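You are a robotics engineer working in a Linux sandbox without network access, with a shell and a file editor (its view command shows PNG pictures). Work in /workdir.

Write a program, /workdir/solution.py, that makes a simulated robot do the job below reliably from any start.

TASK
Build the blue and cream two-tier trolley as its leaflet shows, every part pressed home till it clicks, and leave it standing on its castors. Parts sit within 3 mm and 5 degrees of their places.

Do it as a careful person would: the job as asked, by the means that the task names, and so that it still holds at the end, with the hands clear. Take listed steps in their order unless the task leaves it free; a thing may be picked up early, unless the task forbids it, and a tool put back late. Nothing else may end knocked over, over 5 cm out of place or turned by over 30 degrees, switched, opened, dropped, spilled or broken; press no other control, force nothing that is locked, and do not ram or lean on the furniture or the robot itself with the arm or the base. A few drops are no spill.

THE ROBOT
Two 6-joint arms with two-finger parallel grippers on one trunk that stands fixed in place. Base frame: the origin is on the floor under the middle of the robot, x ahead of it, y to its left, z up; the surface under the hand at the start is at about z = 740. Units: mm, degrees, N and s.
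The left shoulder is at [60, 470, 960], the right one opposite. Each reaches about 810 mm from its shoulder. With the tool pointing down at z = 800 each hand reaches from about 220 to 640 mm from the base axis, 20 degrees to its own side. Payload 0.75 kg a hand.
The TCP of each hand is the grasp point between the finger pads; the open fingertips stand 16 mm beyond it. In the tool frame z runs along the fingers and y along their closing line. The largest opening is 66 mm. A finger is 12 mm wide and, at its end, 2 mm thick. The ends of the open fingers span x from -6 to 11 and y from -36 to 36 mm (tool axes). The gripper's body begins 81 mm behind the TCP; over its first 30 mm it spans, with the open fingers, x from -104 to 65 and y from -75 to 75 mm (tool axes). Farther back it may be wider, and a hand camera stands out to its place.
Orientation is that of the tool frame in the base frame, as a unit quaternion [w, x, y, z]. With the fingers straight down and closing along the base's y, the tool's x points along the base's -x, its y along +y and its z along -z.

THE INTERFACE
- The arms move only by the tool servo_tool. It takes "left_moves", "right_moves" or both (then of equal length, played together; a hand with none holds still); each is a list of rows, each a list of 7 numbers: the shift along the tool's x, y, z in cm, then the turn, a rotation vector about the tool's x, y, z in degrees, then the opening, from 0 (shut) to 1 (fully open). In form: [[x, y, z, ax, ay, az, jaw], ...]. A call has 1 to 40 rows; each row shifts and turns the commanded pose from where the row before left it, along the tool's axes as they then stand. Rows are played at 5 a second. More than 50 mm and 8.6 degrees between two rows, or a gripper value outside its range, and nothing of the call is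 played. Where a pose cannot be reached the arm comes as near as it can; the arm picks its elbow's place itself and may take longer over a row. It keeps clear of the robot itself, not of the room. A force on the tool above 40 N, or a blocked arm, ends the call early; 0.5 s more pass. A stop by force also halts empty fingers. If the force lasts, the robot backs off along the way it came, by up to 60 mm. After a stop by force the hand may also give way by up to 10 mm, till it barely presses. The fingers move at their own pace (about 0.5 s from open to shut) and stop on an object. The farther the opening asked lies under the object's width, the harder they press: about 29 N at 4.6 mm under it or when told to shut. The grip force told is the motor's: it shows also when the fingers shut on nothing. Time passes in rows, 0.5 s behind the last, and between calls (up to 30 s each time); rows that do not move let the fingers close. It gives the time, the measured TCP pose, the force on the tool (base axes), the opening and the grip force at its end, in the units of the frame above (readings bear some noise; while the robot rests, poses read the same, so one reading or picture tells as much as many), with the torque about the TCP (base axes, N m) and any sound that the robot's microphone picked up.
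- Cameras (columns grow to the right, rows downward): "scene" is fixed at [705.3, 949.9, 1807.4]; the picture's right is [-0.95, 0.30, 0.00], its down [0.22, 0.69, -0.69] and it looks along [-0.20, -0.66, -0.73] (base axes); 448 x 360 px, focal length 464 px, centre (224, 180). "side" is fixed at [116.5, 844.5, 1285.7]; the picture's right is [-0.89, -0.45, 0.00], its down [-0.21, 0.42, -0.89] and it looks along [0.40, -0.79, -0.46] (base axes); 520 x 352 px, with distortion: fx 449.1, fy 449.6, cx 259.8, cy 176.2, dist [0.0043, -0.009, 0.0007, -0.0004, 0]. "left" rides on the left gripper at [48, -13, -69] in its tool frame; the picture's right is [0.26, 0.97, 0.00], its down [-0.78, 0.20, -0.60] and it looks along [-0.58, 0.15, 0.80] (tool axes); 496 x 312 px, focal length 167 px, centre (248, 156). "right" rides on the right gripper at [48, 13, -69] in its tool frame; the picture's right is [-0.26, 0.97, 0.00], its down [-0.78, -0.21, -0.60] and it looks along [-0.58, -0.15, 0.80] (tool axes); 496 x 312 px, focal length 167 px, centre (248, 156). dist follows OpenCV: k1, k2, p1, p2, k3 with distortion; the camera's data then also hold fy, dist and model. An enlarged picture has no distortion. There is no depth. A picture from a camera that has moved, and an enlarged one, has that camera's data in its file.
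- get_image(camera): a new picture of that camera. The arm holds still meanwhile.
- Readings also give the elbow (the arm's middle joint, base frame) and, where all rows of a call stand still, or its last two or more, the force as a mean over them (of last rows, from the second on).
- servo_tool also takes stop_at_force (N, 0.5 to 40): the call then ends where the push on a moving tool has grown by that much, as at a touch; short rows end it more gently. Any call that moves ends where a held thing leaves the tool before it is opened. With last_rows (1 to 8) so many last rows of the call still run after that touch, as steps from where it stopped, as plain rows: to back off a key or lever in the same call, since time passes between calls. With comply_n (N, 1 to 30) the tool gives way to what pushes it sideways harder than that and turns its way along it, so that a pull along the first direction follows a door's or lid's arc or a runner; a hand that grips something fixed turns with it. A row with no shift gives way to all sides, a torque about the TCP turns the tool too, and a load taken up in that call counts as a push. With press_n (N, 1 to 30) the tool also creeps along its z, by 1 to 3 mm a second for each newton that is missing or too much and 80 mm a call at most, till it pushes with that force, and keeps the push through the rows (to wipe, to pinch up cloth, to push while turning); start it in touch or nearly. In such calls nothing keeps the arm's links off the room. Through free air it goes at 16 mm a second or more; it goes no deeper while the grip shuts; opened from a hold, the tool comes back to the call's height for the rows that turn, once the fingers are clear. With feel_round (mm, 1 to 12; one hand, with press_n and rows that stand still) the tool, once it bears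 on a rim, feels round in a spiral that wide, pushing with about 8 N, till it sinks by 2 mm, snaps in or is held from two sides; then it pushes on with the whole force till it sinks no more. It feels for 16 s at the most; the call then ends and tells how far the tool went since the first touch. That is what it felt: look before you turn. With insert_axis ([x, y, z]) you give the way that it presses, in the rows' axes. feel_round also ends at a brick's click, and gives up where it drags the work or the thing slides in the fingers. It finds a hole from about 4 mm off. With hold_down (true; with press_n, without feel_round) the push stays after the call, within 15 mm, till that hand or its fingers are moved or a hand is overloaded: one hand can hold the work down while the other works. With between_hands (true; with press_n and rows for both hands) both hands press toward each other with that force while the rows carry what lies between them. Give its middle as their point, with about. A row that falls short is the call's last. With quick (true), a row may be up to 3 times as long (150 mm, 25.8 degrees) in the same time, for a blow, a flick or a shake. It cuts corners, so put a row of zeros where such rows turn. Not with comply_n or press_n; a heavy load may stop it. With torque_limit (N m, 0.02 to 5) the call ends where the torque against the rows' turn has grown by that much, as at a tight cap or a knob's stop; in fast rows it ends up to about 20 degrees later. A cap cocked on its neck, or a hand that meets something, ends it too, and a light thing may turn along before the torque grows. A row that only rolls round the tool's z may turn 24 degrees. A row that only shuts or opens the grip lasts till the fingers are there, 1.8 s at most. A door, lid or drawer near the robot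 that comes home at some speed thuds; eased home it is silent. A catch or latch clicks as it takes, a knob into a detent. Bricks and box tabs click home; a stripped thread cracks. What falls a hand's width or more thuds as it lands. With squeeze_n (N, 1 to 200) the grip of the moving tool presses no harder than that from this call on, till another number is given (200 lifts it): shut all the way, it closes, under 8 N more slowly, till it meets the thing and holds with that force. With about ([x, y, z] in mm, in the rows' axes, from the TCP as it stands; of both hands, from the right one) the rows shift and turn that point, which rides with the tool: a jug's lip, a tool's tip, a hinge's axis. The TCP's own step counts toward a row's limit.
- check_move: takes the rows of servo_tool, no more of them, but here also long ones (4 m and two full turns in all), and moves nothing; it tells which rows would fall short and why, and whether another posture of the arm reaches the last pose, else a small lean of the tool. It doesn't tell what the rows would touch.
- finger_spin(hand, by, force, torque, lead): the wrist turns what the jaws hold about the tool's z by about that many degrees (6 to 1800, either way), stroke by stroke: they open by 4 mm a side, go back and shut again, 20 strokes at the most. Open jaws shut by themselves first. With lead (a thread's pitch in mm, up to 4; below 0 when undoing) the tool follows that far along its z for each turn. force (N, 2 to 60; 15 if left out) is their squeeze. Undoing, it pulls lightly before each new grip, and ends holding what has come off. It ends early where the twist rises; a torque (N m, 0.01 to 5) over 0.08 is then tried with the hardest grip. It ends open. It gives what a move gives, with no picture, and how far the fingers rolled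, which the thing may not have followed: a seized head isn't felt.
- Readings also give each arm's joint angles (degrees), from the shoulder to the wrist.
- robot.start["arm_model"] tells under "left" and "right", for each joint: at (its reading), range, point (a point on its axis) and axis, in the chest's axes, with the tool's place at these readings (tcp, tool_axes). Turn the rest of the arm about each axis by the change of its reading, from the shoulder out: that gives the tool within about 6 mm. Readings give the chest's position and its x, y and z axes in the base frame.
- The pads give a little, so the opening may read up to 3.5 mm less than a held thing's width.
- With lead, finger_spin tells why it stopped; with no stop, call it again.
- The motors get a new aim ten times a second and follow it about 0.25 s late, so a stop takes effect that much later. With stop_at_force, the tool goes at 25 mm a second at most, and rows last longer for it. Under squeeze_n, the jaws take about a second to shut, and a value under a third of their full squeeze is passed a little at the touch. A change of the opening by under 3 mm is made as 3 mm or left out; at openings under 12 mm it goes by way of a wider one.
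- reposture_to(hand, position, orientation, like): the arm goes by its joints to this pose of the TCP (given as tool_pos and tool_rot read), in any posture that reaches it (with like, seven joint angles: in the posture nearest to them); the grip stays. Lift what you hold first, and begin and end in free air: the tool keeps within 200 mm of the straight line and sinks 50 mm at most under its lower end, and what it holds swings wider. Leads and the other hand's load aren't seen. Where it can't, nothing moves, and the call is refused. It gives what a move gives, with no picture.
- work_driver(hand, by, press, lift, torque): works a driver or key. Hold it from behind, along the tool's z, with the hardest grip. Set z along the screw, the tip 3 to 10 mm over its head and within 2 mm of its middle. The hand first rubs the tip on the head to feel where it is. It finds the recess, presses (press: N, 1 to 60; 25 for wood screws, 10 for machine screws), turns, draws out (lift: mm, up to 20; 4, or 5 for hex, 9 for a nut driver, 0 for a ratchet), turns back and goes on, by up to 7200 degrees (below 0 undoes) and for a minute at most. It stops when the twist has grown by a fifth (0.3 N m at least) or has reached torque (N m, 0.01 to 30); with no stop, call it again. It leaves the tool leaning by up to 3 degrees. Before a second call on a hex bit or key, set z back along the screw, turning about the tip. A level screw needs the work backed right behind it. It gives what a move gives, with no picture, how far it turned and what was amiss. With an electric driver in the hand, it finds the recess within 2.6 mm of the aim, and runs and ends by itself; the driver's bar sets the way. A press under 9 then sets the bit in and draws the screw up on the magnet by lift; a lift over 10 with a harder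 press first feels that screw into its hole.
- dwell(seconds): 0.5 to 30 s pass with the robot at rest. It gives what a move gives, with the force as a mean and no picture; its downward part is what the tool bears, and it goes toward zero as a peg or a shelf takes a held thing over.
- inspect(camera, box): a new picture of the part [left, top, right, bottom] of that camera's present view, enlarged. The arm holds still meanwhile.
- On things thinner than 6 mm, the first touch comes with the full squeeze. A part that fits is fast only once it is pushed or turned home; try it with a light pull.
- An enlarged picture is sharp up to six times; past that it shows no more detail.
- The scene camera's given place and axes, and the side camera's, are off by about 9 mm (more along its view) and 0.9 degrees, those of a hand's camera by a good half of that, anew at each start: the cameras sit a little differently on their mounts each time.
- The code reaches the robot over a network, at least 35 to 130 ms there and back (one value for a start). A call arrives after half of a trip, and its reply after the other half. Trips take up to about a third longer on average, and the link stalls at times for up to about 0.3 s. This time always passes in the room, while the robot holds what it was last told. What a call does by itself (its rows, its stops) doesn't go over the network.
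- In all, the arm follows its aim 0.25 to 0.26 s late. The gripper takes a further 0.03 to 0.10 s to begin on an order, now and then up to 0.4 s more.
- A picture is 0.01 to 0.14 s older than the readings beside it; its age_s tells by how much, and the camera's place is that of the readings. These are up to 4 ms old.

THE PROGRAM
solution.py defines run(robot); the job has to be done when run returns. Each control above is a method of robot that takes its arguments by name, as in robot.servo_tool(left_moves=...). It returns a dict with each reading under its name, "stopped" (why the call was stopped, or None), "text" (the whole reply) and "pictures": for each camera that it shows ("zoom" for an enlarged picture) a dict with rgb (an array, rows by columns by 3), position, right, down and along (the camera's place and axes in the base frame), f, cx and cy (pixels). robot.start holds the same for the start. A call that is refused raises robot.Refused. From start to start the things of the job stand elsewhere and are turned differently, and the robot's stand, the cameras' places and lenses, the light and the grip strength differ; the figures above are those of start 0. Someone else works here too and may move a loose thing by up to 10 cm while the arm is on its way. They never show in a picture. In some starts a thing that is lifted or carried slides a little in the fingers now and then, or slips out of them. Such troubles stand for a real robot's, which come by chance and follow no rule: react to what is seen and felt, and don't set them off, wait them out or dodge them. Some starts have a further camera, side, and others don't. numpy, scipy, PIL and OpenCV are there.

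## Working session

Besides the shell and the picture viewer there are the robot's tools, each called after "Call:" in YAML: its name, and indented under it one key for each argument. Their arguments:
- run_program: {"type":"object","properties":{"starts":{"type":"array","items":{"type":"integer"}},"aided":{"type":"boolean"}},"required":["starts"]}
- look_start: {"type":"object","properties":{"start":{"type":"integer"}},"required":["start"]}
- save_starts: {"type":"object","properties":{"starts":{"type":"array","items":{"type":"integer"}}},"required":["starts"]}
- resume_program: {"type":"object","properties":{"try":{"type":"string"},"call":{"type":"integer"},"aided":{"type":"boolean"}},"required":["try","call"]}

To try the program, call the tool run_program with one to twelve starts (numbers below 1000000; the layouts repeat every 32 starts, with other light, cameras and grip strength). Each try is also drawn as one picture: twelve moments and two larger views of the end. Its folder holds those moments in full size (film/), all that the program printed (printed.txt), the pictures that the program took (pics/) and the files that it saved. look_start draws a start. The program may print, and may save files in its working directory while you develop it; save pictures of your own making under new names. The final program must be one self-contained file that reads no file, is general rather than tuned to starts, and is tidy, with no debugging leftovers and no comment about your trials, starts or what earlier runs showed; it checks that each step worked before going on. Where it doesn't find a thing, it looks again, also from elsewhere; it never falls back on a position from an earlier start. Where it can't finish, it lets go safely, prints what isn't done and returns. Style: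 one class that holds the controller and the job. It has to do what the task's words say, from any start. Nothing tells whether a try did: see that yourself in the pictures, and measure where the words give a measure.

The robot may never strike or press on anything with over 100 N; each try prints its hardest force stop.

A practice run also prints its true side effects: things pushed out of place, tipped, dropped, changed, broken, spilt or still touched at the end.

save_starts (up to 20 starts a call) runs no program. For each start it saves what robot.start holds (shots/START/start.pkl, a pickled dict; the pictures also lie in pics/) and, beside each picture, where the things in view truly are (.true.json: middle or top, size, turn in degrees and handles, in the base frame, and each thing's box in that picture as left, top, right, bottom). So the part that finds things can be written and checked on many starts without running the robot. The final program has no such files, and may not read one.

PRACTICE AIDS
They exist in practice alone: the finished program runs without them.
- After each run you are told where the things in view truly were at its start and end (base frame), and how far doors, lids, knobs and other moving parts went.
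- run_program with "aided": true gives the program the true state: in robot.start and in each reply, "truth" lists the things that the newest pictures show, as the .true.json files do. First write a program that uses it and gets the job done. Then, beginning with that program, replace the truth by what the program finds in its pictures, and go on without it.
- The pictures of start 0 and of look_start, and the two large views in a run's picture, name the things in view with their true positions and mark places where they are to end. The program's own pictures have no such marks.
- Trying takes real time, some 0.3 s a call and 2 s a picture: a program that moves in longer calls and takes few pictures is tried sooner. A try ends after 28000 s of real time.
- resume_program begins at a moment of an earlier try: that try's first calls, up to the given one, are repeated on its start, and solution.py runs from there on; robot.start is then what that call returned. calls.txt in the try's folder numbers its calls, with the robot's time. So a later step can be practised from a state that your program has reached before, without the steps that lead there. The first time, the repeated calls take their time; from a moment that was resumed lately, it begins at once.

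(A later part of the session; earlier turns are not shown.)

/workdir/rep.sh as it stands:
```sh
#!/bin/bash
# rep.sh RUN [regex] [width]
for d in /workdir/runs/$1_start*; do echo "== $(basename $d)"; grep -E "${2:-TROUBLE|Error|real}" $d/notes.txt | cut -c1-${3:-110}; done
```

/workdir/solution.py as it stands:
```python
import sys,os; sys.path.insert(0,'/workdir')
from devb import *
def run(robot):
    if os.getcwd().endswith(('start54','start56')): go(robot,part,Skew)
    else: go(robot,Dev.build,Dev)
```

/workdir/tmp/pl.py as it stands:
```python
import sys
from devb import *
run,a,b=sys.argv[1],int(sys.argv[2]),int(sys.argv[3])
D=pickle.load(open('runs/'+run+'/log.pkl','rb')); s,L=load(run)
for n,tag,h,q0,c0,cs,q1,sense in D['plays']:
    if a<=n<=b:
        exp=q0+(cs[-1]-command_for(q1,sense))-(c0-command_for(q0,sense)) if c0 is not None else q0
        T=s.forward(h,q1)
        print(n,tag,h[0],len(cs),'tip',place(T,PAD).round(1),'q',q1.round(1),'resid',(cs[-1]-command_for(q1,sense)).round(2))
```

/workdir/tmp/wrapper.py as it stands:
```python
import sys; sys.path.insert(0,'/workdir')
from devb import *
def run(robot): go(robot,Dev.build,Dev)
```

```bash
cd /workdir; for r in 54 56; do grep -E "SKEW|hooked|push|unjam|snap|TROUBLE|MARK|tray blue" runs/065_start$r/notes.txt | cut -c1-110 | sed -n 2,70p; done; ./rep.sh 065 "TROUBLE|held up|STOPPED|real"
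```

```text
[115 t131 v35] MARK finding the parts 0
[178 t233 v44] tray blue 136 [490.97 -37.4  774.02] [-0.  0. -1.] 90.09
[186 t244 v46] SKEW -7
[193 t257 v46] hooked [ -5.13   1.6  -10.55] 29.6
[195 t259 v46] push 9 [0, 0] [ 0.8  -0.34  2.01] [[2.0, -1.9, 11.9]]
[196 t260 v46] push 16 [0, 0] [-0.07 -0.18  2.01] [[2.4, -1.1, 15.0]]
[197 t261 v46] push 22 [0, 0] [-0.19  0.43  1.7 ] [[2.0, -2.1, 21.1]]
[198 t261 v46] TEXT ['heard: snap']
[198 t262 v46] push 27 [0, 0] [-1.81  1.34 -1.03] [[4.2, -4.7, 25.5]]
[201 t266 v46] MARK castor 1 1
[242 t326 v51] tray blue 146 [487.83 -31.86 774.17] [ 0. -0. -1.] 92.36
[249 t336 v53] SKEW 8
[254 t346 v53] hooked [-3.31 -4.58 -9.92] 30.0
[256 t348 v53] push 9 [0, 0] [0.65 1.   1.8 ] [[-1.1, -0.6, 12.0]]
[257 t349 v53] push 16 [0, 0] [0.48 0.98 1.29] [[2.9, 2.4, 16.7]]
[258 t350 v53] push 22 [0, 0] [0.4  0.52 0.94] [[0.1, 1.7, 21.6]]
[259 t350 v53] TEXT ['heard: snap']
[259 t351 v53] push 27 [0, 0] [-0.21 -0.12 -2.79] [[2.4, 4.9, 25.4]]
[262 t355 v53] MARK castor 2 2
[265 t358 v54] tray blue 133 [487.67 -37.18 774.03] [ 0. -0. -1.] 93.21
[430 t581 v85] MARK making room 2
[507 t691 v97] tray blue 137 [487.75 -36.73 773.95] [ 0.  0. -1.] 93.25
[514 t703 v99] SKEW -9
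[521 t716 v99] hooked [ -6.78   3.01 -11.07] 29.2
[523 t716 v99] TEXT ['heard: snap']
[523 t718 v99] push 9 [0, 0] [0.17 0.3  0.36] [[4.9, -3.7, 10.4]]
[526 t722 v99] MARK castor 3 3
[566 t779 v104] tray blue 140 [487.24 -31.08 774.14] [ 0. -0. -1.] 95.26
[573 t788 v106] SKEW 10
[578 t795 v107] tray blue 105 [486.74 -29.9  774.05] [-0.  0. -1.] 95.2
[586 t806 v109] SKEW -10
[591 t814 v110] tray blue 139 [487.39 -31.01 774.29] [ 0. -0. -1.] 95.21
[598 t822 v112] SKEW 10
[602 t826 v113] tray blue 138 [487.41 -30.79 774.11] [ 0.  0. -1.] 95.19
[609 t836 v115] SKEW -10
[613 t840 v116] tray blue 139 [487.39 -31.11 774.07] [ 0. -0. -1.] 95.29
[620 t849 v118] SKEW 10
[624 t854 v119] tray blue 138 [487.64 -31.31 774.24] [ 0. -0. -1.] 95.25
[631 t863 v121] SKEW -10
[631 t863 v121] TROUBLE a castor didn't click
[643 t882 v122] tray blue 137 [486.46 -30.35 773.7 ] [-0.  0. -1.] 95.19
[774 t1053 v149] tray blue 137 [487.43 -31.   774.45] [ 0. -0. -1.] 95.25
[781 t1062 v151] SKEW 10
[788 t1074 v151] hooked [ -4.83  -2.95 -10.34] 30.4
[790 t1076 v151] push 9 [0, 0] [ 1.28 -0.4   0.67] [[7.0, 3.8, 10.7]]
[791 t1077 v151] push 16 [0, 0] [ 0.3  -0.64  0.61] [[6.4, 3.1, 13.4]]
[792 t1078 v151] push 22 [0, 0] [ 0.58 -0.87 -0.28] [[12.5, 6.8, 20.3]]
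[793 t1080 v151] push 27 [0, 0] [-1.68 -2.51 -1.5 ] [[6.4, 3.0, 25.4]]
[794 t1080 v151] unjam 30.4
[798 t1084 v151] TEXT ['heard: snap']
[798 t1085 v151] push 16 [0, 0] [-0.87  0.12  0.41] [[2.4, 1.7, 14.2]]
[801 t1089 v151] MARK castor 4 4
[114 t132 v35] MARK finding the parts 0
[200 t266 v50] tray blue 126 [550.53   2.87 773.81] [-0.  0. -1.] 89.23
[208 t275 v52] SKEW -7
[214 t287 v52] hooked [ -6.18   3.7  -10.81] 29.9
[216 t289 v52] push 9 [0, 0] [1.28 0.24 1.74] [[4.8, -3.9, 10.8]]
[217 t290 v52] push 16 [0, 0] [1.09 0.2  1.59] [[5.8, -3.9, 14.9]]
[218 t290 v52] TEXT ['heard: snap']
[218 t291 v52] push 22 [0, 0] [-0.35  0.62  0.32] [[4.6, -2.4, 22.0]]
[221 t296 v52] MARK castor 1 1
[293 t400 v64] tray blue 143 [543.48   8.35 774.32] [ 0.  0. -1.] 90.29
[301 t410 v66] SKEW 8
[308 t424 v66] hooked [ -2.63  -3.42 -11.3 ] 28.4
[310 t426 v66] push 9 [0, 0] [0.91 0.44 0.69] [[4.2, 3.5, 11.2]]
[311 t427 v66] push 16 [0, 0] [0.28 0.32 0.  ] [[3.9, 4.4, 14.0]]
[312 t428 v66] push 22 [0, 0] [-0.14  0.17 -0.79] [[-1.0, -0.4, 20.2]]
[313 t429 v66] push 27 [0, 0] [-0.19 -0.11 -1.25] [[-1.0, 0.8, 27.3]]
[314 t430 v66] unjam 28.6
[318 t433 v66] TEXT ['heard: snap']
[318 t434 v66] push 16 [0, 0] [ 1.44 -0.78 -0.45] [[-0.2, 1.8, 13.0]]
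[321 t438 v66] MARK castor 2 2
[325 t444 v67] tray blue 124 [547.     6.32 774.36] [ 0.  0. -1.] 90.25
[508 t700 v99] MARK making room 2
[577 t800 v108] tray blue 126 [546.63   6.8  773.77] [-0.  0. -1.] 90.34
[584 t809 v110] SKEW -9
[591 t821 v110] hooked [ -6.1    3.55 -10.52] 30.1
[593 t823 v110] push 9 [0, 0] [-0.4  -1.11  1.99] [[-5.0, 0.7, 12.4]]
[594 t823 v110] TEXT ['heard: snap']
[594 t824 v110] push 16 [0, 0] [-2.85 -0.89 -0.89] [[1.2, -2.1, 18.2]]
[597 t828 v110] MARK castor 3 3
[644 t894 v118] tray blue 120 [545.17  10.31 774.13] [ 0.  0. -1.] 91.16
[651 t903 v120] SKEW 10
[654 t911 v120] hooked [-19.02 -14.69 -11.79] 30.6
[656 t913 v120] push 9 [0, 0] [-0.69  0.12  0.79] [[7.6, 5.4, 10.9]]
[657 t914 v120] push 16 [0, 0] [-1.29 -0.9   0.06] [[5.8, 4.9, 17.8]]
[658 t916 v120] push 22 [0, 0] [-0.68 -2.   -1.49] [[-5.3, 1.3, 24.7]]
[659 t916 v120] TEXT ['heard: snap']
[659 t917 v120] push 27 [0, 0] [ 0.29 -2.39 -2.29] [[11.9, 8.1, 30.1]]
[662 t921 v120] MARK castor 4 4
== 065_start117
[1277 t1880 v220] real 856 s cpu 86 s
== 065_start54
[631 t863 v121] TROUBLE a castor didn't click
[801 t1089 v151] real 553 s cpu 71 s
== 065_start56
[662 t921 v120] real 484 s cpu 72 s
== 065_start60
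[1309 t1861 v225] real 886 s cpu 101 s
== 065_start61
[1229 t1747 v212] real 818 s cpu 86 s
== 065_start85
[1358 t1932 v230] real 892 s cpu 96 s
== 065_start87
[1087 t1613 v189] TROUBLE the cap has moved
[1311 t1912 v237] real 861 s cpu 86 s
== 065_start93
[1336 t1915 v225] real 897 s cpu 89 s
```

```bash
cd /workdir && grep -E "^\[6(3[5-9]|[45][0-9]) " runs/065_start56/notes.txt | cut -c1-200; ./py tmp/pl.py 065_start56 648 661; grep -h "hooked" runs/05[5-9]*/notes.txt runs/06[0-5]*/notes.txt | ./py -c "
import sys,re,numpy as np
A=np.array([[float(x) for x in re.findall(r'-?\d+\.?\d*',l.split('hooked')[1])][:4] for l in sys.stdin])
print(len(A), np.sort(np.hypot(A[:,0],A[:,1]))[-12:].round(1))"
```

```text
[636 t882 v117] taker 30.72 [34.43 39.2  69.33 55.75 68.9  17.41] [0.14 0.26 0.08]
[637 t883 v117] handed 30.8 [0.02 0.06 0.07] [-0.34 -0.14 -0.05]
[640 t889 v117] insert castor 2 11 22.93 [ 24.87  60.54  46.57  29.03  54.4  117.1 ]
[644 t894 v118] tray blue 120 [545.17  10.31 774.13] [ 0.  0. -1.] 91.16
[651 t903 v120] watch castor 2 0.65 [1.79 0.   0.31] [-0.   2.4 -0. ]
[651 t903 v120] SKEW 10
[654 t911 v120] hooked [-19.02 -14.69 -11.79] 30.6
[656 t913 v120] push 9 [0, 0] [-0.69  0.12  0.79] [[7.6, 5.4, 10.9]]
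[657 t914 v120] push 16 [0, 0] [-1.29 -0.9   0.06] [[5.8, 4.9, 17.8]]
[658 t916 v120] push 22 [0, 0] [-0.68 -2.   -1.49] [[-5.3, 1.3, 24.7]]
[659 t916 v120] TEXT ['heard: snap']
[659 t917 v120] push 27 [0, 0] [ 0.29 -2.39 -2.29] [[11.9, 8.1, 30.1]]
652 glide/settle r 10 tip [ 623.1 -123.3  812.2] q [ 22.4  56.5  53.   41.5  49.4 104.7] resid [-0.03  0.15 -0.27 -0.07  0.26  0.07]
653 settle/insert r 2 tip [ 622.  -125.7  806.1] q [ 22.2  57.1  53.   41.4  49.7 104.7] resid [-0.03  0.08 -0.2  -0.23  0.22  0.28]
654 insert/fit_castor r 24 tip [ 605.2 -138.8  786.5] q [ 22.9  66.6  32.9  28.9  70.9 123.4] resid [ 0.09  0.76 -0.83 -0.2   0.78  0.36]
656 insert/fit_castor r 1 tip [ 604.3 -138.9  784. ] q [ 22.8  66.   34.8  29.3  69.6 121.9] resid [-0.41  2.34  0.16 -1.49  0.83  0.21]
657 insert/fit_castor r 1 tip [ 603.5 -139.5  783.2] q [ 23.1  66.1  34.3  28.3  70.  121.7] resid [-0.67  3.11  0.85 -2.42  0.76  0.52]
658 insert/fit_castor r 1 tip [ 603.8 -140.2  781.5] q [ 23.4  66.9  32.6  26.8  71.1 121.9] resid [-0.96  3.8   2.25 -2.65  0.31  0.61]
659 insert/fit_castor r 1 tip [ 604.5 -140.2  780.6] q [ 23.7  66.6  33.2  25.9  70.4 122. ] resid [-1.14  5.4   1.29 -3.2   1.54  0.85]
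740 [ 9.3  9.3  9.4  9.7  9.7 10.  10.1 10.2 10.2 10.3 10.5 24. ]
```

```bash
cd /workdir && cp tmp/wrapper.py solution.py && cp -r src src_065 && du -sh runs && df -h /workdir | tail -1
```

```text
18G	runs
/dev/vda        252G   21G   61G  25% /
```

Call:
run_program:
  starts: [128,129,130,131,132,133,134,135]

```text
start 128: the program ran to its end; ended at 1790 s after 1220 calls; force stops 0; side effects: none; picture: runs/066_start128/film.png
truly, at the start (base frame, mm): blue trolley tray middle [500.0, 10.0, 757.0], turned -90.0 degrees; blue castor middle [653.0, 357.0, 749.0], turned -80.0 degrees; blue castor middle [556.0, 455.0, 749.0], turned -161.0 degrees; blue castor middle [470.0, 187.0, 749.0], turned -168.0 degrees; blue castor middle [366.0, 139.0, 749.0], turned -135.0 degrees; cream tube middle [520.0, 388.0, 762.0], turned -90.0 degrees; cream tube middle [520.0, 343.0, 762.0], turned -90.0 degrees; cream tube middle [520.0, 298.0, 762.0], turned -90.0 degrees; cream tube middle [520.0, 253.0, 762.0], turned -90.0 degrees; cream trolley tray middle [480.0, -361.0, 757.0], turned -6.0 degrees; blue end cap middle [575.0, 190.0, 749.0], turned 80.0 degrees; blue end cap middle [374.0, 17.0, 749.0], turned -43.0 degrees; blue end cap middle [395.0, -175.0, 749.0], turned 48.0 degrees; blue end cap middle [269.0, -2.0, 749.0], turned 119.0 degrees; fourth blue castor swivel middle [382.0, 154.0, 755.0], turned to 0.3 degrees (shut 0.0, open 360.0); fourth blue castor wheel middle [386.0, 159.0, 756.0], turned to -2.8 degrees (shut 0.0, open 360.0)
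truly, at the end (base frame, mm): blue trolley tray middle [443.0, 0.0, 792.0], turned -90.0 degrees; blue castor middle [363.0, 140.0, 781.0], turned -54.0 degrees; blue castor middle [522.0, 140.0, 781.0], turned 172.0 degrees; cream tube middle [363.0, 140.0, 883.0], turned -176.0 degrees; cream tube middle [522.0, 140.0, 883.0], turned -148.0 degrees; cream tube middle [364.0, -140.0, 883.0], turned 81.0 degrees; cream tube middle [523.0, -140.0, 883.0], turned -124.0 degrees; cream trolley tray middle [443.0, 0.0, 974.0], turned -90.0 degrees; blue end cap middle [364.0, -140.0, 993.0], turned -32.0 degrees; blue end cap middle [523.0, -140.0, 993.0], turned -29.0 degrees; blue end cap middle [363.0, 140.0, 993.0], turned 136.0 degrees; castor block middle [345.0, 320.0, 751.0], turned -90.0 degrees; tube rest middle [520.0, 321.0, 751.0], turned -90.0 degrees; second blue castor swivel middle [371.0, -138.0, 759.0], turned to -139.6 degrees (shut 0.0, open 360.0); first blue castor swivel middle [370.0, 139.0, 760.0], turned to 136.3 degrees (shut 0.0, open 360.0); second blue castor wheel middle [373.0, -138.0, 753.0], turned to -219.1 degrees (shut 0.0, open 360.0)
truly, parts that move: fourth blue castor swivel turns from 0 (shut) to 360 (open) degrees: 0.3 at the start, -29 to 0.4 on the way, -12 at the end; fourth blue castor wheel turns from 0 (shut) to 360 (open) degrees: -2.8 at the start, -84.3 to -2.8 on the way, -48.1 at the end; third blue castor swivel turns from 0 (shut) to 360 (open) degrees: 0.3 at the start, -10.2 to 3.4 on the way, -1.2 at the end; third blue castor wheel turns from 0 (shut) to 360 (open) degrees: -1.9 at the start, -129.2 to -1.9 on the way, -118.8 at the end; second blue castor swivel turns from 0 (shut) to 360 (open) degrees: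 0.3 at the start, -141.9 to 0.3 on the way, -139.6 at the end; second blue castor wheel turns from 0 (shut) to 360 (open) degrees: -1.9 at the start, -219.1 to -1.6 on the way, -219.1 at the end; first blue castor wheel turns from 0 (shut) to 360 (open) degrees: -3.5 at the start, -218.3 to -3.5 on the way, -218.3 at the end; first blue castor swivel turns from 0 (shut) to 360 (open) degrees: 0 at the start, -12.6 to 137.9 on the way, 136.3 at the end
The trolley is built.

start 129: the program ran to its end; ended at 1994 s after 1449 calls; force stops 0; side effects: none; picture: runs/066_start129/film.png
truly, at the start (base frame, mm): blue trolley tray middle [500.0, 60.0, 757.0], turned -90.0 degrees; blue castor middle [392.0, 41.0, 748.0], turned 101.0 degrees; blue castor middle [374.0, 124.0, 749.0], turned 84.0 degrees; blue castor middle [413.0, 280.0, 749.0], turned -38.0 degrees; blue castor middle [421.0, 445.0, 749.0], turned 81.0 degrees; cream tube middle [612.0, 452.0, 762.0], turned -92.0 degrees; cream tube middle [610.0, 407.0, 762.0], turned -92.0 degrees; cream tube middle [608.0, 362.0, 762.0], turned -92.0 degrees; cream tube middle [607.0, 317.0, 762.0], turned -92.0 degrees; cream trolley tray middle [454.0, -360.0, 757.0], turned -89.0 degrees; blue end cap middle [286.0, 284.0, 749.0], turned -118.0 degrees; blue end cap middle [383.0, 221.0, 749.0], turned 78.0 degrees; blue end cap middle [374.0, -39.0, 749.0], turned -48.0 degrees; blue end cap middle [592.0, 247.0, 749.0], turned 62.0 degrees; first blue castor wheel middle [377.0, 17.0, 756.0], turned to 2.9 degrees (shut 0.0, open 360.0); first blue castor swivel middle [380.0, 22.0, 754.0], turned to 1.4 degrees (shut 0.0, open 360.0)
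truly, at the end (base frame, mm): blue trolley tray middle [435.0, -4.0, 792.0], turned -94.0 degrees; blue castor middle [346.0, -138.0, 781.0], turned 52.0 degrees; blue castor middle [366.0, 142.0, 781.0], turned 10.0 degrees; cream tube middle [366.0, 142.0, 883.0], turned -37.0 degrees; cream tube middle [525.0, 130.0, 883.0], turned 26.0 degrees; cream tube middle [346.0, -138.0, 883.0], turned 86.0 degrees; cream tube middle [504.0, -149.0, 883.0], turned -137.0 degrees; cream trolley tray middle [435.0, -4.0, 974.0], turned 86.0 degrees; blue end cap middle [525.0, 130.0, 993.0], turned 80.0 degrees; blue end cap middle [346.0, -138.0, 993.0], turned 75.0 degrees; blue end cap middle [504.0, -149.0, 993.0], turned -92.0 degrees; blue end cap middle [366.0, 142.0, 993.0], turned 34.0 degrees; castor block middle [345.0, 370.0, 751.0], turned -90.0 degrees; third blue castor swivel middle [362.0, 146.0, 760.0], turned to 58.5 degrees (shut 0.0, open 360.0); third blue castor wheel middle [360.0, 148.0, 753.0], turned to 555.0 degrees (shut 0.0, open 360.0); second blue castor swivel middle [352.0, -137.0, 759.0], turned to 221.4 degrees (shut 0.0, open 360.0)
truly, parts that move: first blue castor wheel turns from 0 (shut) to 360 (open) degrees: 2.9 at the start, 2.9 to 132.2 on the way, 45.2 at the end; first blue castor swivel turns from 0 (shut) to 360 (open) degrees: 1.4 at the start, -9.2 to 17 on the way, -3 at the end; second blue castor wheel turns from 0 (shut) to 360 (open) degrees: 1.1 at the start, 1.1 to 894.4 on the way, 837.5 at the end; second blue castor swivel turns from 0 (shut) to 360 (open) degrees: 1.4 at the start, 1.4 to 221.4 on the way, 221.4 at the end; third blue castor wheel turns from 0 (shut) to 360 (open) degrees: -1.4 at the start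, -95.6 to 555 on the way, 555 at the end; third blue castor swivel turns from 0 (shut) to 360 (open) degrees: 0 at the start, 0 to 71.9 on the way, 58.5 at the end; fourth blue castor wheel turns from 0 (shut) to 360 (open) degrees: -2.8 at the start, -129.2 to -2.4 on the way, -118.3 at the end; fourth blue castor swivel turns from 0 (shut) to 360 (open) degrees: 0.3 at the start, -62.2 to 0.4 on the way, -52.1 at the end
Trouble: a cap didn't click.
The trolley is built.

start 130: the program ran to its end; ended at 1761 s after 1264 calls; force stops 0; side effects: none; picture: runs/066_start130/film.png
truly, at the start (base frame, mm): blue trolley tray middle [500.0, 10.0, 757.0], turned -90.0 degrees; blue castor middle [659.0, 472.0, 749.0], turned 128.0 degrees; blue castor middle [419.0, 214.0, 749.0], turned 41.0 degrees; blue castor middle [318.0, 160.0, 749.0], turned 44.0 degrees; blue castor middle [392.0, 473.0, 749.0], turned 176.0 degrees; cream tube middle [564.0, 411.0, 762.0], turned -95.0 degrees; cream tube middle [561.0, 366.0, 762.0], turned -95.0 degrees; cream tube middle [557.0, 321.0, 762.0], turned -95.0 degrees; cream tube middle [554.0, 276.0, 762.0], turned -95.0 degrees; cream trolley tray middle [564.0, -389.0, 757.0], turned 14.0 degrees; blue end cap middle [375.0, 56.0, 749.0], turned -160.0 degrees; blue end cap middle [378.0, 169.0, 749.0], turned 113.0 degrees; blue end cap middle [364.0, 107.0, 749.0], turned -67.0 degrees; blue end cap middle [333.0, -199.0, 749.0], turned 106.0 degrees; second blue castor wheel middle [398.0, 195.0, 756.0], turned to -1.9 degrees (shut 0.0, open 360.0); second blue castor swivel middle [402.0, 200.0, 755.0], turned to 0.3 degrees (shut 0.0, open 360.0)
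truly, at the end (base frame, mm): blue trolley tray middle [442.0, -1.0, 792.0], turned -91.0 degrees; blue castor middle [361.0, -140.0, 781.0], turned -164.0 degrees; blue castor middle [364.0, 140.0, 781.0], turned -106.0 degrees; blue castor middle [523.0, 139.0, 781.0], turned 178.0 degrees; blue castor middle [520.0, -141.0, 781.0], turned -171.0 degrees; cream tube middle [364.0, 140.0, 883.0], turned 154.0 degrees; cream tube middle [523.0, 139.0, 883.0], turned -146.0 degrees; cream tube middle [361.0, -140.0, 883.0], turned 82.0 degrees; cream tube middle [520.0, -141.0, 883.0], turned -140.0 degrees; cream trolley tray middle [442.0, -1.0, 974.0], turned 89.0 degrees; blue end cap middle [361.0, -140.0, 993.0], turned -12.0 degrees; blue end cap middle [364.0, 140.0, 993.0], turned 8.0 degrees; blue end cap middle [523.0, 138.0, 993.0], turned 104.0 degrees; blue end cap middle [520.0, -142.0, 993.0], turned -112.0 degrees; castor block middle [345.0, 320.0, 751.0], turned -90.0 degrees; tube rest middle [558.0, 346.0, 751.0], turned -94.0 degrees
truly, parts that move: second blue castor wheel turns from 0 (shut) to 360 (open) degrees: -1.9 at the start, -212.3 to 3.7 on the way, -212.2 at the end; second blue castor swivel turns from 0 (shut) to 360 (open) degrees: 0.3 at the start, -2.2 to 87.9 on the way, 87.6 at the end; third blue castor wheel turns from 0 (shut) to 360 (open) degrees: -1.9 at the start, -83.9 to 12.4 on the way, -81 at the end; third blue castor swivel turns from 0 (shut) to 360 (open) degrees: 0.3 at the start, -8.3 to 9.3 on the way, 7 at the end; fourth blue castor swivel turns from 0 (shut) to 360 (open) degrees: 0.3 at the start, -14.1 to 10.2 on the way, -2.2 at the end; fourth blue castor wheel turns from 0 (shut) to 360 (open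) degrees: -2.8 at the start, -124 to -1.8 on the way, -107.2 at the end; first blue castor swivel turns from 0 (shut) to 360 (open) degrees: 0 at the start, -9.4 to 17.6 on the way, -9.3 at the end; first blue castor wheel turns from 0 (shut) to 360 (open) degrees: -3.5 at the start, -234.7 to -3.1 on the way, -234.7 at the end
The trolley is built.

start 131: the program ran to its end; ended at 4133 s after 3304 calls; force stops 0; side effects: trolley castor1 on the floor; picture: runs/066_start131/film.png
truly, at the start (base frame, mm): blue trolley tray middle [500.0, 60.0, 757.0], turned -90.0 degrees; blue castor middle [330.0, 157.0, 749.0], turned 35.0 degrees; blue castor middle [295.0, 193.0, 752.0], turned -2.0 degrees; blue castor middle [287.0, 371.0, 749.0], turned 89.0 degrees; blue castor middle [415.0, 481.0, 749.0], turned 25.0 degrees; cream tube middle [600.0, 473.0, 762.0], turned -101.0 degrees; cream tube middle [591.0, 429.0, 762.0], turned -101.0 degrees; cream tube middle [582.0, 385.0, 762.0], turned -101.0 degrees; cream tube middle [573.0, 341.0, 762.0], turned -101.0 degrees; cream trolley tray middle [515.0, -365.0, 757.0], turned 76.0 degrees; blue end cap middle [383.0, 127.0, 749.0], turned -136.0 degrees; blue end cap middle [275.0, -146.0, 749.0], turned -50.0 degrees; blue end cap middle [528.0, -169.0, 749.0], turned 97.0 degrees; blue end cap middle [377.0, -55.0, 749.0], turned -151.0 degrees; cap strip middle [320.0, 19.0, 747.0], turned -90.0 degrees; first blue castor wheel middle [307.0, 141.0, 756.0], turned to -8.0 degrees (shut 0.0, open 360.0)
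truly, at the end (base frame, mm): blue trolley tray middle [489.0, 62.0, 757.0], turned -89.0 degrees; blue castor middle [406.0, 201.0, 768.0], turned 0.0 degrees; cream tube middle [600.0, 473.0, 762.0], turned -101.0 degrees; cream tube middle [591.0, 429.0, 762.0], turned -101.0 degrees; cream tube middle [582.0, 385.0, 762.0], turned -101.0 degrees; cream tube middle [573.0, 341.0, 762.0], turned -101.0 degrees; cream trolley tray middle [515.0, -365.0, 757.0], turned 76.0 degrees; blue end cap middle [431.0, 397.0, 749.0], turned -169.0 degrees; blue end cap middle [275.0, -146.0, 749.0], turned -50.0 degrees; blue end cap middle [387.0, -209.0, 749.0], turned -69.0 degrees; blue end cap middle [455.0, 285.0, 749.0], turned 10.0 degrees; castor block middle [345.0, 370.0, 751.0], turned -90.0 degrees; first blue castor wheel middle [398.0, 200.0, 796.0], turned to 58.2 degrees (shut 0.0, open 360.0); first blue castor swivel middle [400.0, 200.0, 790.0], turned to 1.8 degrees (shut 0.0, open 360.0); fourth blue castor wheel middle [557.0, 204.0, 796.0], turned to -64.9 degrees (shut 0.0, open 360.0); fourth blue castor swivel middle [559.0, 204.0, 790.0], turned to 14.6 degrees (shut 0.0, open 360.0)
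truly, parts that move: first blue castor wheel turns from 0 (shut) to 360 (open) degrees: -8 at the start, -50.5 to 58.5 on the way, 58.2 at the end; first blue castor swivel turns from 0 (shut) to 360 (open) degrees: -0.1 at the start, -0.1 to 2.7 on the way, 1.8 at the end; third blue castor wheel turns from 0 (shut) to 360 (open) degrees: -1.9 at the start, -1.9 to -1.3 on the way, -1.5 at the end; third blue castor swivel turns from 0 (shut) to 360 (open) degrees: 0.3 at the start, -3.2 to 2.1 on the way, 2.1 at the end; fourth blue castor swivel turns from 0 (shut) to 360 (open) degrees: 0.4 at the start, -0.1 to 15.1 on the way, 14.6 at the end; fourth blue castor wheel turns from 0 (shut) to 360 (open) degrees: -3.7 at the start, -140.9 to 4.6 on the way, -64.9 at the end; second blue castor swivel turns from 0 (shut) to 360 (open) degrees: 5 at the start, 5 to 5 on the way, 5 at the end; second blue castor wheel turns from 0 (shut) to 360 (open) degrees: 10.8 at the start, 10.8 to 10.8 on the way, 10.8 at the end
Trouble: the fingers missed the disc.
Trouble: no further castor is to be found.
Trouble: no further castor is to be found.
Trouble: no further castor is to be found.
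Trouble: no further castor is to be found.
Trouble: no further castor is to be found.
Trouble: no further castor is to be found.
Trouble: no further castor is to be found.
Not done: castor 4, turning over, tube 1, tube 2, tube 3, tube 4, the cream tray, pressing it home, cap 1, cap 2, cap 3, cap 4, the last check.

start 132: the program ran to its end; ended at 1780 s after 1278 calls; force stops 0; side effects: none; picture: runs/066_start132/film.png
truly, at the start (base frame, mm): blue trolley tray middle [550.0, 60.0, 757.0], turned -90.0 degrees; blue castor middle [390.0, 528.0, 749.0], turned 162.0 degrees; blue castor middle [522.0, 520.0, 749.0], turned -163.0 degrees; blue castor middle [374.0, 175.0, 749.0], turned -168.0 degrees; blue castor middle [667.0, 135.0, 749.0], turned 180.0 degrees; cream tube middle [565.0, 437.0, 762.0], turned -82.0 degrees; cream tube middle [571.0, 393.0, 762.0], turned -82.0 degrees; cream tube middle [577.0, 348.0, 762.0], turned -82.0 degrees; cream tube middle [583.0, 303.0, 762.0], turned -82.0 degrees; cream trolley tray middle [503.0, -370.0, 757.0], turned -112.0 degrees; blue end cap middle [656.0, 239.0, 749.0], turned -97.0 degrees; blue end cap middle [469.0, -156.0, 749.0], turned -70.0 degrees; blue end cap middle [390.0, -142.0, 749.0], turned -101.0 degrees; blue end cap middle [422.0, 7.0, 749.0], turned -105.0 degrees; third blue castor swivel middle [395.0, 180.0, 755.0], turned to 0.3 degrees (shut 0.0, open 360.0); third blue castor wheel middle [401.0, 181.0, 756.0], turned to -1.9 degrees (shut 0.0, open 360.0)
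truly, at the end (base frame, mm): blue trolley tray middle [483.0, 12.0, 792.0], turned -93.0 degrees; blue castor middle [555.0, -132.0, 781.0], turned 177.0 degrees; blue castor middle [396.0, -123.0, 781.0], turned 102.0 degrees; blue castor middle [570.0, 148.0, 781.0], turned 177.0 degrees; blue castor middle [411.0, 156.0, 781.0], turned -91.0 degrees; cream tube middle [411.0, 156.0, 883.0], turned 166.0 degrees; cream tube middle [570.0, 148.0, 883.0], turned 15.0 degrees; cream tube middle [396.0, -123.0, 883.0], turned 96.0 degrees; cream tube middle [555.0, -132.0, 883.0], turned -138.0 degrees; cream trolley tray middle [483.0, 12.0, 974.0], turned -93.0 degrees; blue end cap middle [570.0, 148.0, 993.0], turned 91.0 degrees; blue end cap middle [396.0, -123.0, 993.0], turned -23.0 degrees; blue end cap middle [555.0, -132.0, 993.0], turned -54.0 degrees; blue end cap middle [411.0, 156.0, 993.0], turned 77.0 degrees; castor block middle [395.0, 370.0, 751.0], turned -90.0 degrees; fourth blue castor swivel middle [417.0, 153.0, 760.0], turned to 117.1 degrees (shut 0.0, open 360.0)
truly, parts that move: third blue castor swivel turns from 0 (shut) to 360 (open) degrees: 0.3 at the start, -10.1 to 15.8 on the way, 12.6 at the end; third blue castor wheel turns from 0 (shut) to 360 (open) degrees: -1.9 at the start, -81 to 27.5 on the way, -59.2 at the end; first blue castor wheel turns from 0 (shut) to 360 (open) degrees: -3.5 at the start, -97.1 to -3.2 on the way, -95.7 at the end; second blue castor wheel turns from 0 (shut) to 360 (open) degrees: -1.9 at the start, -253 to -1.9 on the way, -253 at the end; first blue castor swivel turns from 0 (shut) to 360 (open) degrees: 0 at the start, -25.7 to 3 on the way, -19.1 at the end; second blue castor swivel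 turns from 0 (shut) to 360 (open) degrees: 0.3 at the start, -98.1 to 14.5 on the way, -98.1 at the end; fourth blue castor swivel turns from 0 (shut) to 360 (open) degrees: -0 at the start, -0 to 119.3 on the way, 117.1 at the end; fourth blue castor wheel turns from 0 (shut) to 360 (open) degrees: -6.5 at the start, -297.5 to -6.5 on the way, -296.5 at the end
The trolley is built.

start 133: the program ran to its end; ended at 1864 s after 1319 calls; force stops 0; side effects: none; picture: runs/066_start133/film.png
truly, at the start (base frame, mm): blue trolley tray middle [500.0, -40.0, 757.0], turned -90.0 degrees; blue castor middle [468.0, 376.0, 749.0], turned 6.0 degrees; blue castor middle [619.0, 106.0, 750.0], turned 3.0 degrees; blue castor middle [535.0, 433.0, 749.0], turned -127.0 degrees; blue castor middle [386.0, 61.0, 749.0], turned -163.0 degrees; cream tube middle [512.0, 322.0, 762.0], turned -87.0 degrees; cream tube middle [515.0, 277.0, 762.0], turned -87.0 degrees; cream tube middle [517.0, 232.0, 762.0], turned -87.0 degrees; cream tube middle [520.0, 187.0, 762.0], turned -87.0 degrees; cream trolley tray middle [403.0, -370.0, 757.0], turned -92.0 degrees; blue end cap middle [278.0, -295.0, 749.0], turned -137.0 degrees; blue end cap middle [300.0, 60.0, 749.0], turned -95.0 degrees; blue end cap middle [595.0, -219.0, 749.0], turned -17.0 degrees; blue end cap middle [360.0, 108.0, 749.0], turned 81.0 degrees; fourth blue castor wheel middle [393.0, 64.0, 777.0], turned to 0.7 degrees (shut 0.0, open 360.0); fourth blue castor swivel middle [391.0, 64.0, 771.0], turned to 1.1 degrees (shut 0.0, open 360.0)
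truly, at the end (base frame, mm): blue trolley tray middle [433.0, -34.0, 792.0], turned -88.0 degrees; blue castor middle [518.0, -171.0, 781.0], turned 172.0 degrees; blue castor middle [348.0, 102.0, 781.0], turned -83.0 degrees; blue castor middle [359.0, -177.0, 781.0], turned 17.0 degrees; blue castor middle [507.0, 108.0, 781.0], turned 171.0 degrees; cream tube middle [348.0, 102.0, 883.0], turned 166.0 degrees; cream tube middle [507.0, 108.0, 883.0], turned -148.0 degrees; cream tube middle [359.0, -177.0, 883.0], turned -14.0 degrees; cream tube middle [518.0, -171.0, 883.0], turned -179.0 degrees; cream trolley tray middle [433.0, -34.0, 974.0], turned 92.0 degrees; blue end cap middle [518.0, -171.0, 993.0], turned -82.0 degrees; blue end cap middle [348.0, 102.0, 993.0], turned 56.0 degrees; blue end cap middle [359.0, -178.0, 993.0], turned -59.0 degrees; blue end cap middle [507.0, 109.0, 993.0], turned 78.0 degrees; castor block middle [345.0, 270.0, 751.0], turned -90.0 degrees; third blue castor swivel middle [353.0, -180.0, 759.0], turned to -2.7 degrees (shut 0.0, open 360.0)
truly, parts that move: fourth blue castor wheel turns from 0 (shut) to 360 (open) degrees: 0.7 at the start, -110.2 to 27.5 on the way, -108.3 at the end; fourth blue castor swivel turns from 0 (shut) to 360 (open) degrees: 1.1 at the start, -17.7 to 1.9 on the way, 1.9 at the end; first blue castor wheel turns from 0 (shut) to 360 (open) degrees: -3.5 at the start, -119.9 to -3 on the way, -109.2 at the end; first blue castor swivel turns from 0 (shut) to 360 (open) degrees: 0 at the start, -30.3 to 0 on the way, -24.4 at the end; third blue castor wheel turns from 0 (shut) to 360 (open) degrees: -2.3 at the start, -2.3 to 602.3 on the way, 602.3 at the end; third blue castor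 swivel turns from 0 (shut) to 360 (open) degrees: 0 at the start, -12 to 19 on the way, -2.7 at the end; second blue castor wheel turns from 0 (shut) to 360 (open) degrees: -0.1 at the start, -0.1 to 623.8 on the way, 601.3 at the end; second blue castor swivel turns from 0 (shut) to 360 (open) degrees: 0.2 at the start, -122.2 to 0.2 on the way, -122.2 at the end
Trouble: the load slipped out of the right hand.
The trolley is built.

start 134: the program ran to its end; ended at 2204 s after 1573 calls; force stops 0; side effects: none; picture: runs/066_start134/film.png
truly, at the start (base frame, mm): blue trolley tray middle [500.0, -90.0, 757.0], turned -90.0 degrees; blue castor middle [433.0, 271.0, 749.0], turned 172.0 degrees; blue castor middle [286.0, 65.0, 749.0], turned -44.0 degrees; blue castor middle [600.0, 85.0, 750.0], turned 75.0 degrees; blue castor middle [357.0, 45.0, 752.0], turned 169.0 degrees; cream tube middle [574.0, 320.0, 762.0], turned -86.0 degrees; cream tube middle [577.0, 275.0, 762.0], turned -86.0 degrees; cream tube middle [581.0, 230.0, 762.0], turned -86.0 degrees; cream tube middle [584.0, 185.0, 762.0], turned -86.0 degrees; cream trolley tray middle [488.0, -425.0, 757.0], turned -170.0 degrees; blue end cap middle [378.0, -78.0, 749.0], turned -105.0 degrees; blue end cap middle [379.0, -192.0, 749.0], turned -20.0 degrees; blue end cap middle [424.0, 149.0, 749.0], turned -13.0 degrees; blue end cap middle [415.0, -276.0, 749.0], turned 36.0 degrees; fourth blue castor wheel middle [371.0, 70.0, 752.0], turned to 3.2 degrees (shut 0.0, open 360.0); fourth blue castor swivel middle [368.0, 65.0, 752.0], turned to 0.5 degrees (shut 0.0, open 360.0)
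truly, at the end (base frame, mm): blue trolley tray middle [454.0, -76.0, 792.0], turned -92.0 degrees; blue castor middle [529.0, -219.0, 781.0], turned -169.0 degrees; blue castor middle [537.0, 61.0, 781.0], turned -168.0 degrees; blue castor middle [378.0, 66.0, 781.0], turned -121.0 degrees; cream tube middle [378.0, 66.0, 883.0], turned 40.0 degrees; cream tube middle [537.0, 61.0, 883.0], turned 9.0 degrees; cream tube middle [370.0, -214.0, 883.0], turned 91.0 degrees; cream tube middle [529.0, -219.0, 883.0], turned -142.0 degrees; cream trolley tray middle [454.0, -76.0, 974.0], turned -92.0 degrees; blue end cap middle [537.0, 61.0, 993.0], turned 86.0 degrees; blue end cap middle [370.0, -214.0, 993.0], turned -150.0 degrees; blue end cap middle [378.0, 66.0, 993.0], turned 46.0 degrees; blue end cap middle [529.0, -219.0, 993.0], turned -34.0 degrees; third blue castor swivel middle [364.0, -214.0, 760.0], turned to 28.8 degrees (shut 0.0, open 360.0); castor block middle [345.0, 220.0, 751.0], turned -90.0 degrees; third blue castor wheel middle [362.0, -214.0, 753.0], turned to 483.1 degrees (shut 0.0, open 360.0)
truly, parts that move: fourth blue castor wheel turns from 0 (shut) to 360 (open) degrees: 3.2 at the start, -99.4 to 7.7 on the way, -99.4 at the end; fourth blue castor swivel turns from 0 (shut) to 360 (open) degrees: 0.5 at the start, 0.5 to 86.9 on the way, 86.9 at the end; first blue castor swivel turns from 0 (shut) to 360 (open) degrees: 0 at the start, -9.9 to 13.7 on the way, -5.4 at the end; first blue castor wheel turns from 0 (shut) to 360 (open) degrees: -3.5 at the start, -89.7 to -3.1 on the way, -85.8 at the end; third blue castor wheel turns from 0 (shut) to 360 (open) degrees: -0.3 at the start, -8.1 to 483.1 on the way, 483.1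 at the end; second blue castor swivel turns from 0 (shut) to 360 (open) degrees: 0.3 at the start, -1.4 to 22.9 on the way, 22.9 at the end; second blue castor wheel turns from 0 (shut) to 360 (open) degrees: -1.9 at the start, -72.9 to -1.4 on the way, -66.1 at the end; third blue castor swivel turns from 0 (shut) to 360 (open) degrees: -18 at the start, -103.2 to 54.1 on the way, 28.8 at the end
Trouble: the castor slipped or met something.
Trouble: a part isn't where it was in the fingers.
The trolley is built.

start 135: the program ran to its end; ended at 2004 s after 1363 calls; force stops 0; side effects: none; picture: runs/066_start135/film.png
truly, at the start (base frame, mm): blue trolley tray middle [500.0, 10.0, 757.0], turned -90.0 degrees; blue castor middle [389.0, 64.0, 752.0], turned -25.0 degrees; blue castor middle [296.0, 246.0, 748.0], turned 111.0 degrees; blue castor middle [281.0, 326.0, 749.0], turned -95.0 degrees; blue castor middle [419.0, 375.0, 749.0], turned 28.0 degrees; cream tube middle [593.0, 418.0, 762.0], turned -82.0 degrees; cream tube middle [599.0, 373.0, 762.0], turned -82.0 degrees; cream tube middle [606.0, 329.0, 762.0], turned -82.0 degrees; cream tube middle [612.0, 284.0, 762.0], turned -82.0 degrees; cream trolley tray middle [488.0, -308.0, 757.0], turned -4.0 degrees; blue end cap middle [277.0, -267.0, 749.0], turned 34.0 degrees; blue end cap middle [380.0, -37.0, 749.0], turned -10.0 degrees; blue end cap middle [308.0, -176.0, 749.0], turned 167.0 degrees; blue end cap middle [304.0, 162.0, 749.0], turned 53.0 degrees; cap strip middle [320.0, -30.0, 747.0], turned -90.0 degrees; first blue castor wheel middle [369.0, 43.0, 752.0], turned to 35.4 degrees (shut 0.0, open 360.0)
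truly, at the end (base frame, mm): blue trolley tray middle [443.0, 10.0, 792.0], turned -91.0 degrees; blue castor middle [526.0, 148.0, 781.0], turned -115.0 degrees; blue castor middle [367.0, 152.0, 781.0], turned -2.0 degrees; blue castor middle [519.0, -132.0, 781.0], turned -166.0 degrees; cream tube middle [367.0, 152.0, 883.0], turned -36.0 degrees; cream tube middle [526.0, 148.0, 883.0], turned 54.0 degrees; cream tube middle [360.0, -128.0, 883.0], turned 179.0 degrees; cream tube middle [519.0, -132.0, 883.0], turned -151.0 degrees; cream trolley tray middle [443.0, 10.0, 974.0], turned -91.0 degrees; blue end cap middle [519.0, -132.0, 993.0], turned -53.0 degrees; blue end cap middle [367.0, 152.0, 993.0], turned -2.0 degrees; blue end cap middle [360.0, -128.0, 993.0], turned -161.0 degrees; blue end cap middle [526.0, 148.0, 993.0], turned 74.0 degrees; castor block middle [345.0, 320.0, 751.0], turned -90.0 degrees; second blue castor swivel middle [362.0, 147.0, 760.0], turned to -41.9 degrees (shut 0.0, open 360.0); second blue castor wheel middle [360.0, 146.0, 753.0], turned to 755.2 degrees (shut 0.0, open 360.0)
truly, parts that move: first blue castor wheel turns from 0 (shut) to 360 (open) degrees: 35.4 at the start, -68.4 to 35.4 on the way, -68.4 at the end; first blue castor swivel turns from 0 (shut) to 360 (open) degrees: -0 at the start, -0 to 72.1 on the way, 71 at the end; second blue castor wheel turns from 0 (shut) to 360 (open) degrees: -13.9 at the start, -14.8 to 759 on the way, 755.2 at the end; second blue castor swivel turns from 0 (shut) to 360 (open) degrees: 4.6 at the start, -41.9 to 17.4 on the way, -41.9 at the end; fourth blue castor wheel turns from 0 (shut) to 360 (open) degrees: -2.8 at the start, -109.4 to -2.4 on the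 way, -109.1 at the end; third blue castor wheel turns from 0 (shut) to 360 (open) degrees: -1.9 at the start, -110.5 to -1.8 on the way, -110.5 at the end; fourth blue castor swivel turns from 0 (shut) to 360 (open) degrees: 0.3 at the start, -7.6 to 11.7 on the way, -0.8 at the end; third blue castor swivel turns from 0 (shut) to 360 (open) degrees: 0.3 at the start, 0.3 to 15.2 on the way, 1.6 at the end
Trouble: the cap has moved.
The trolley is built.
```

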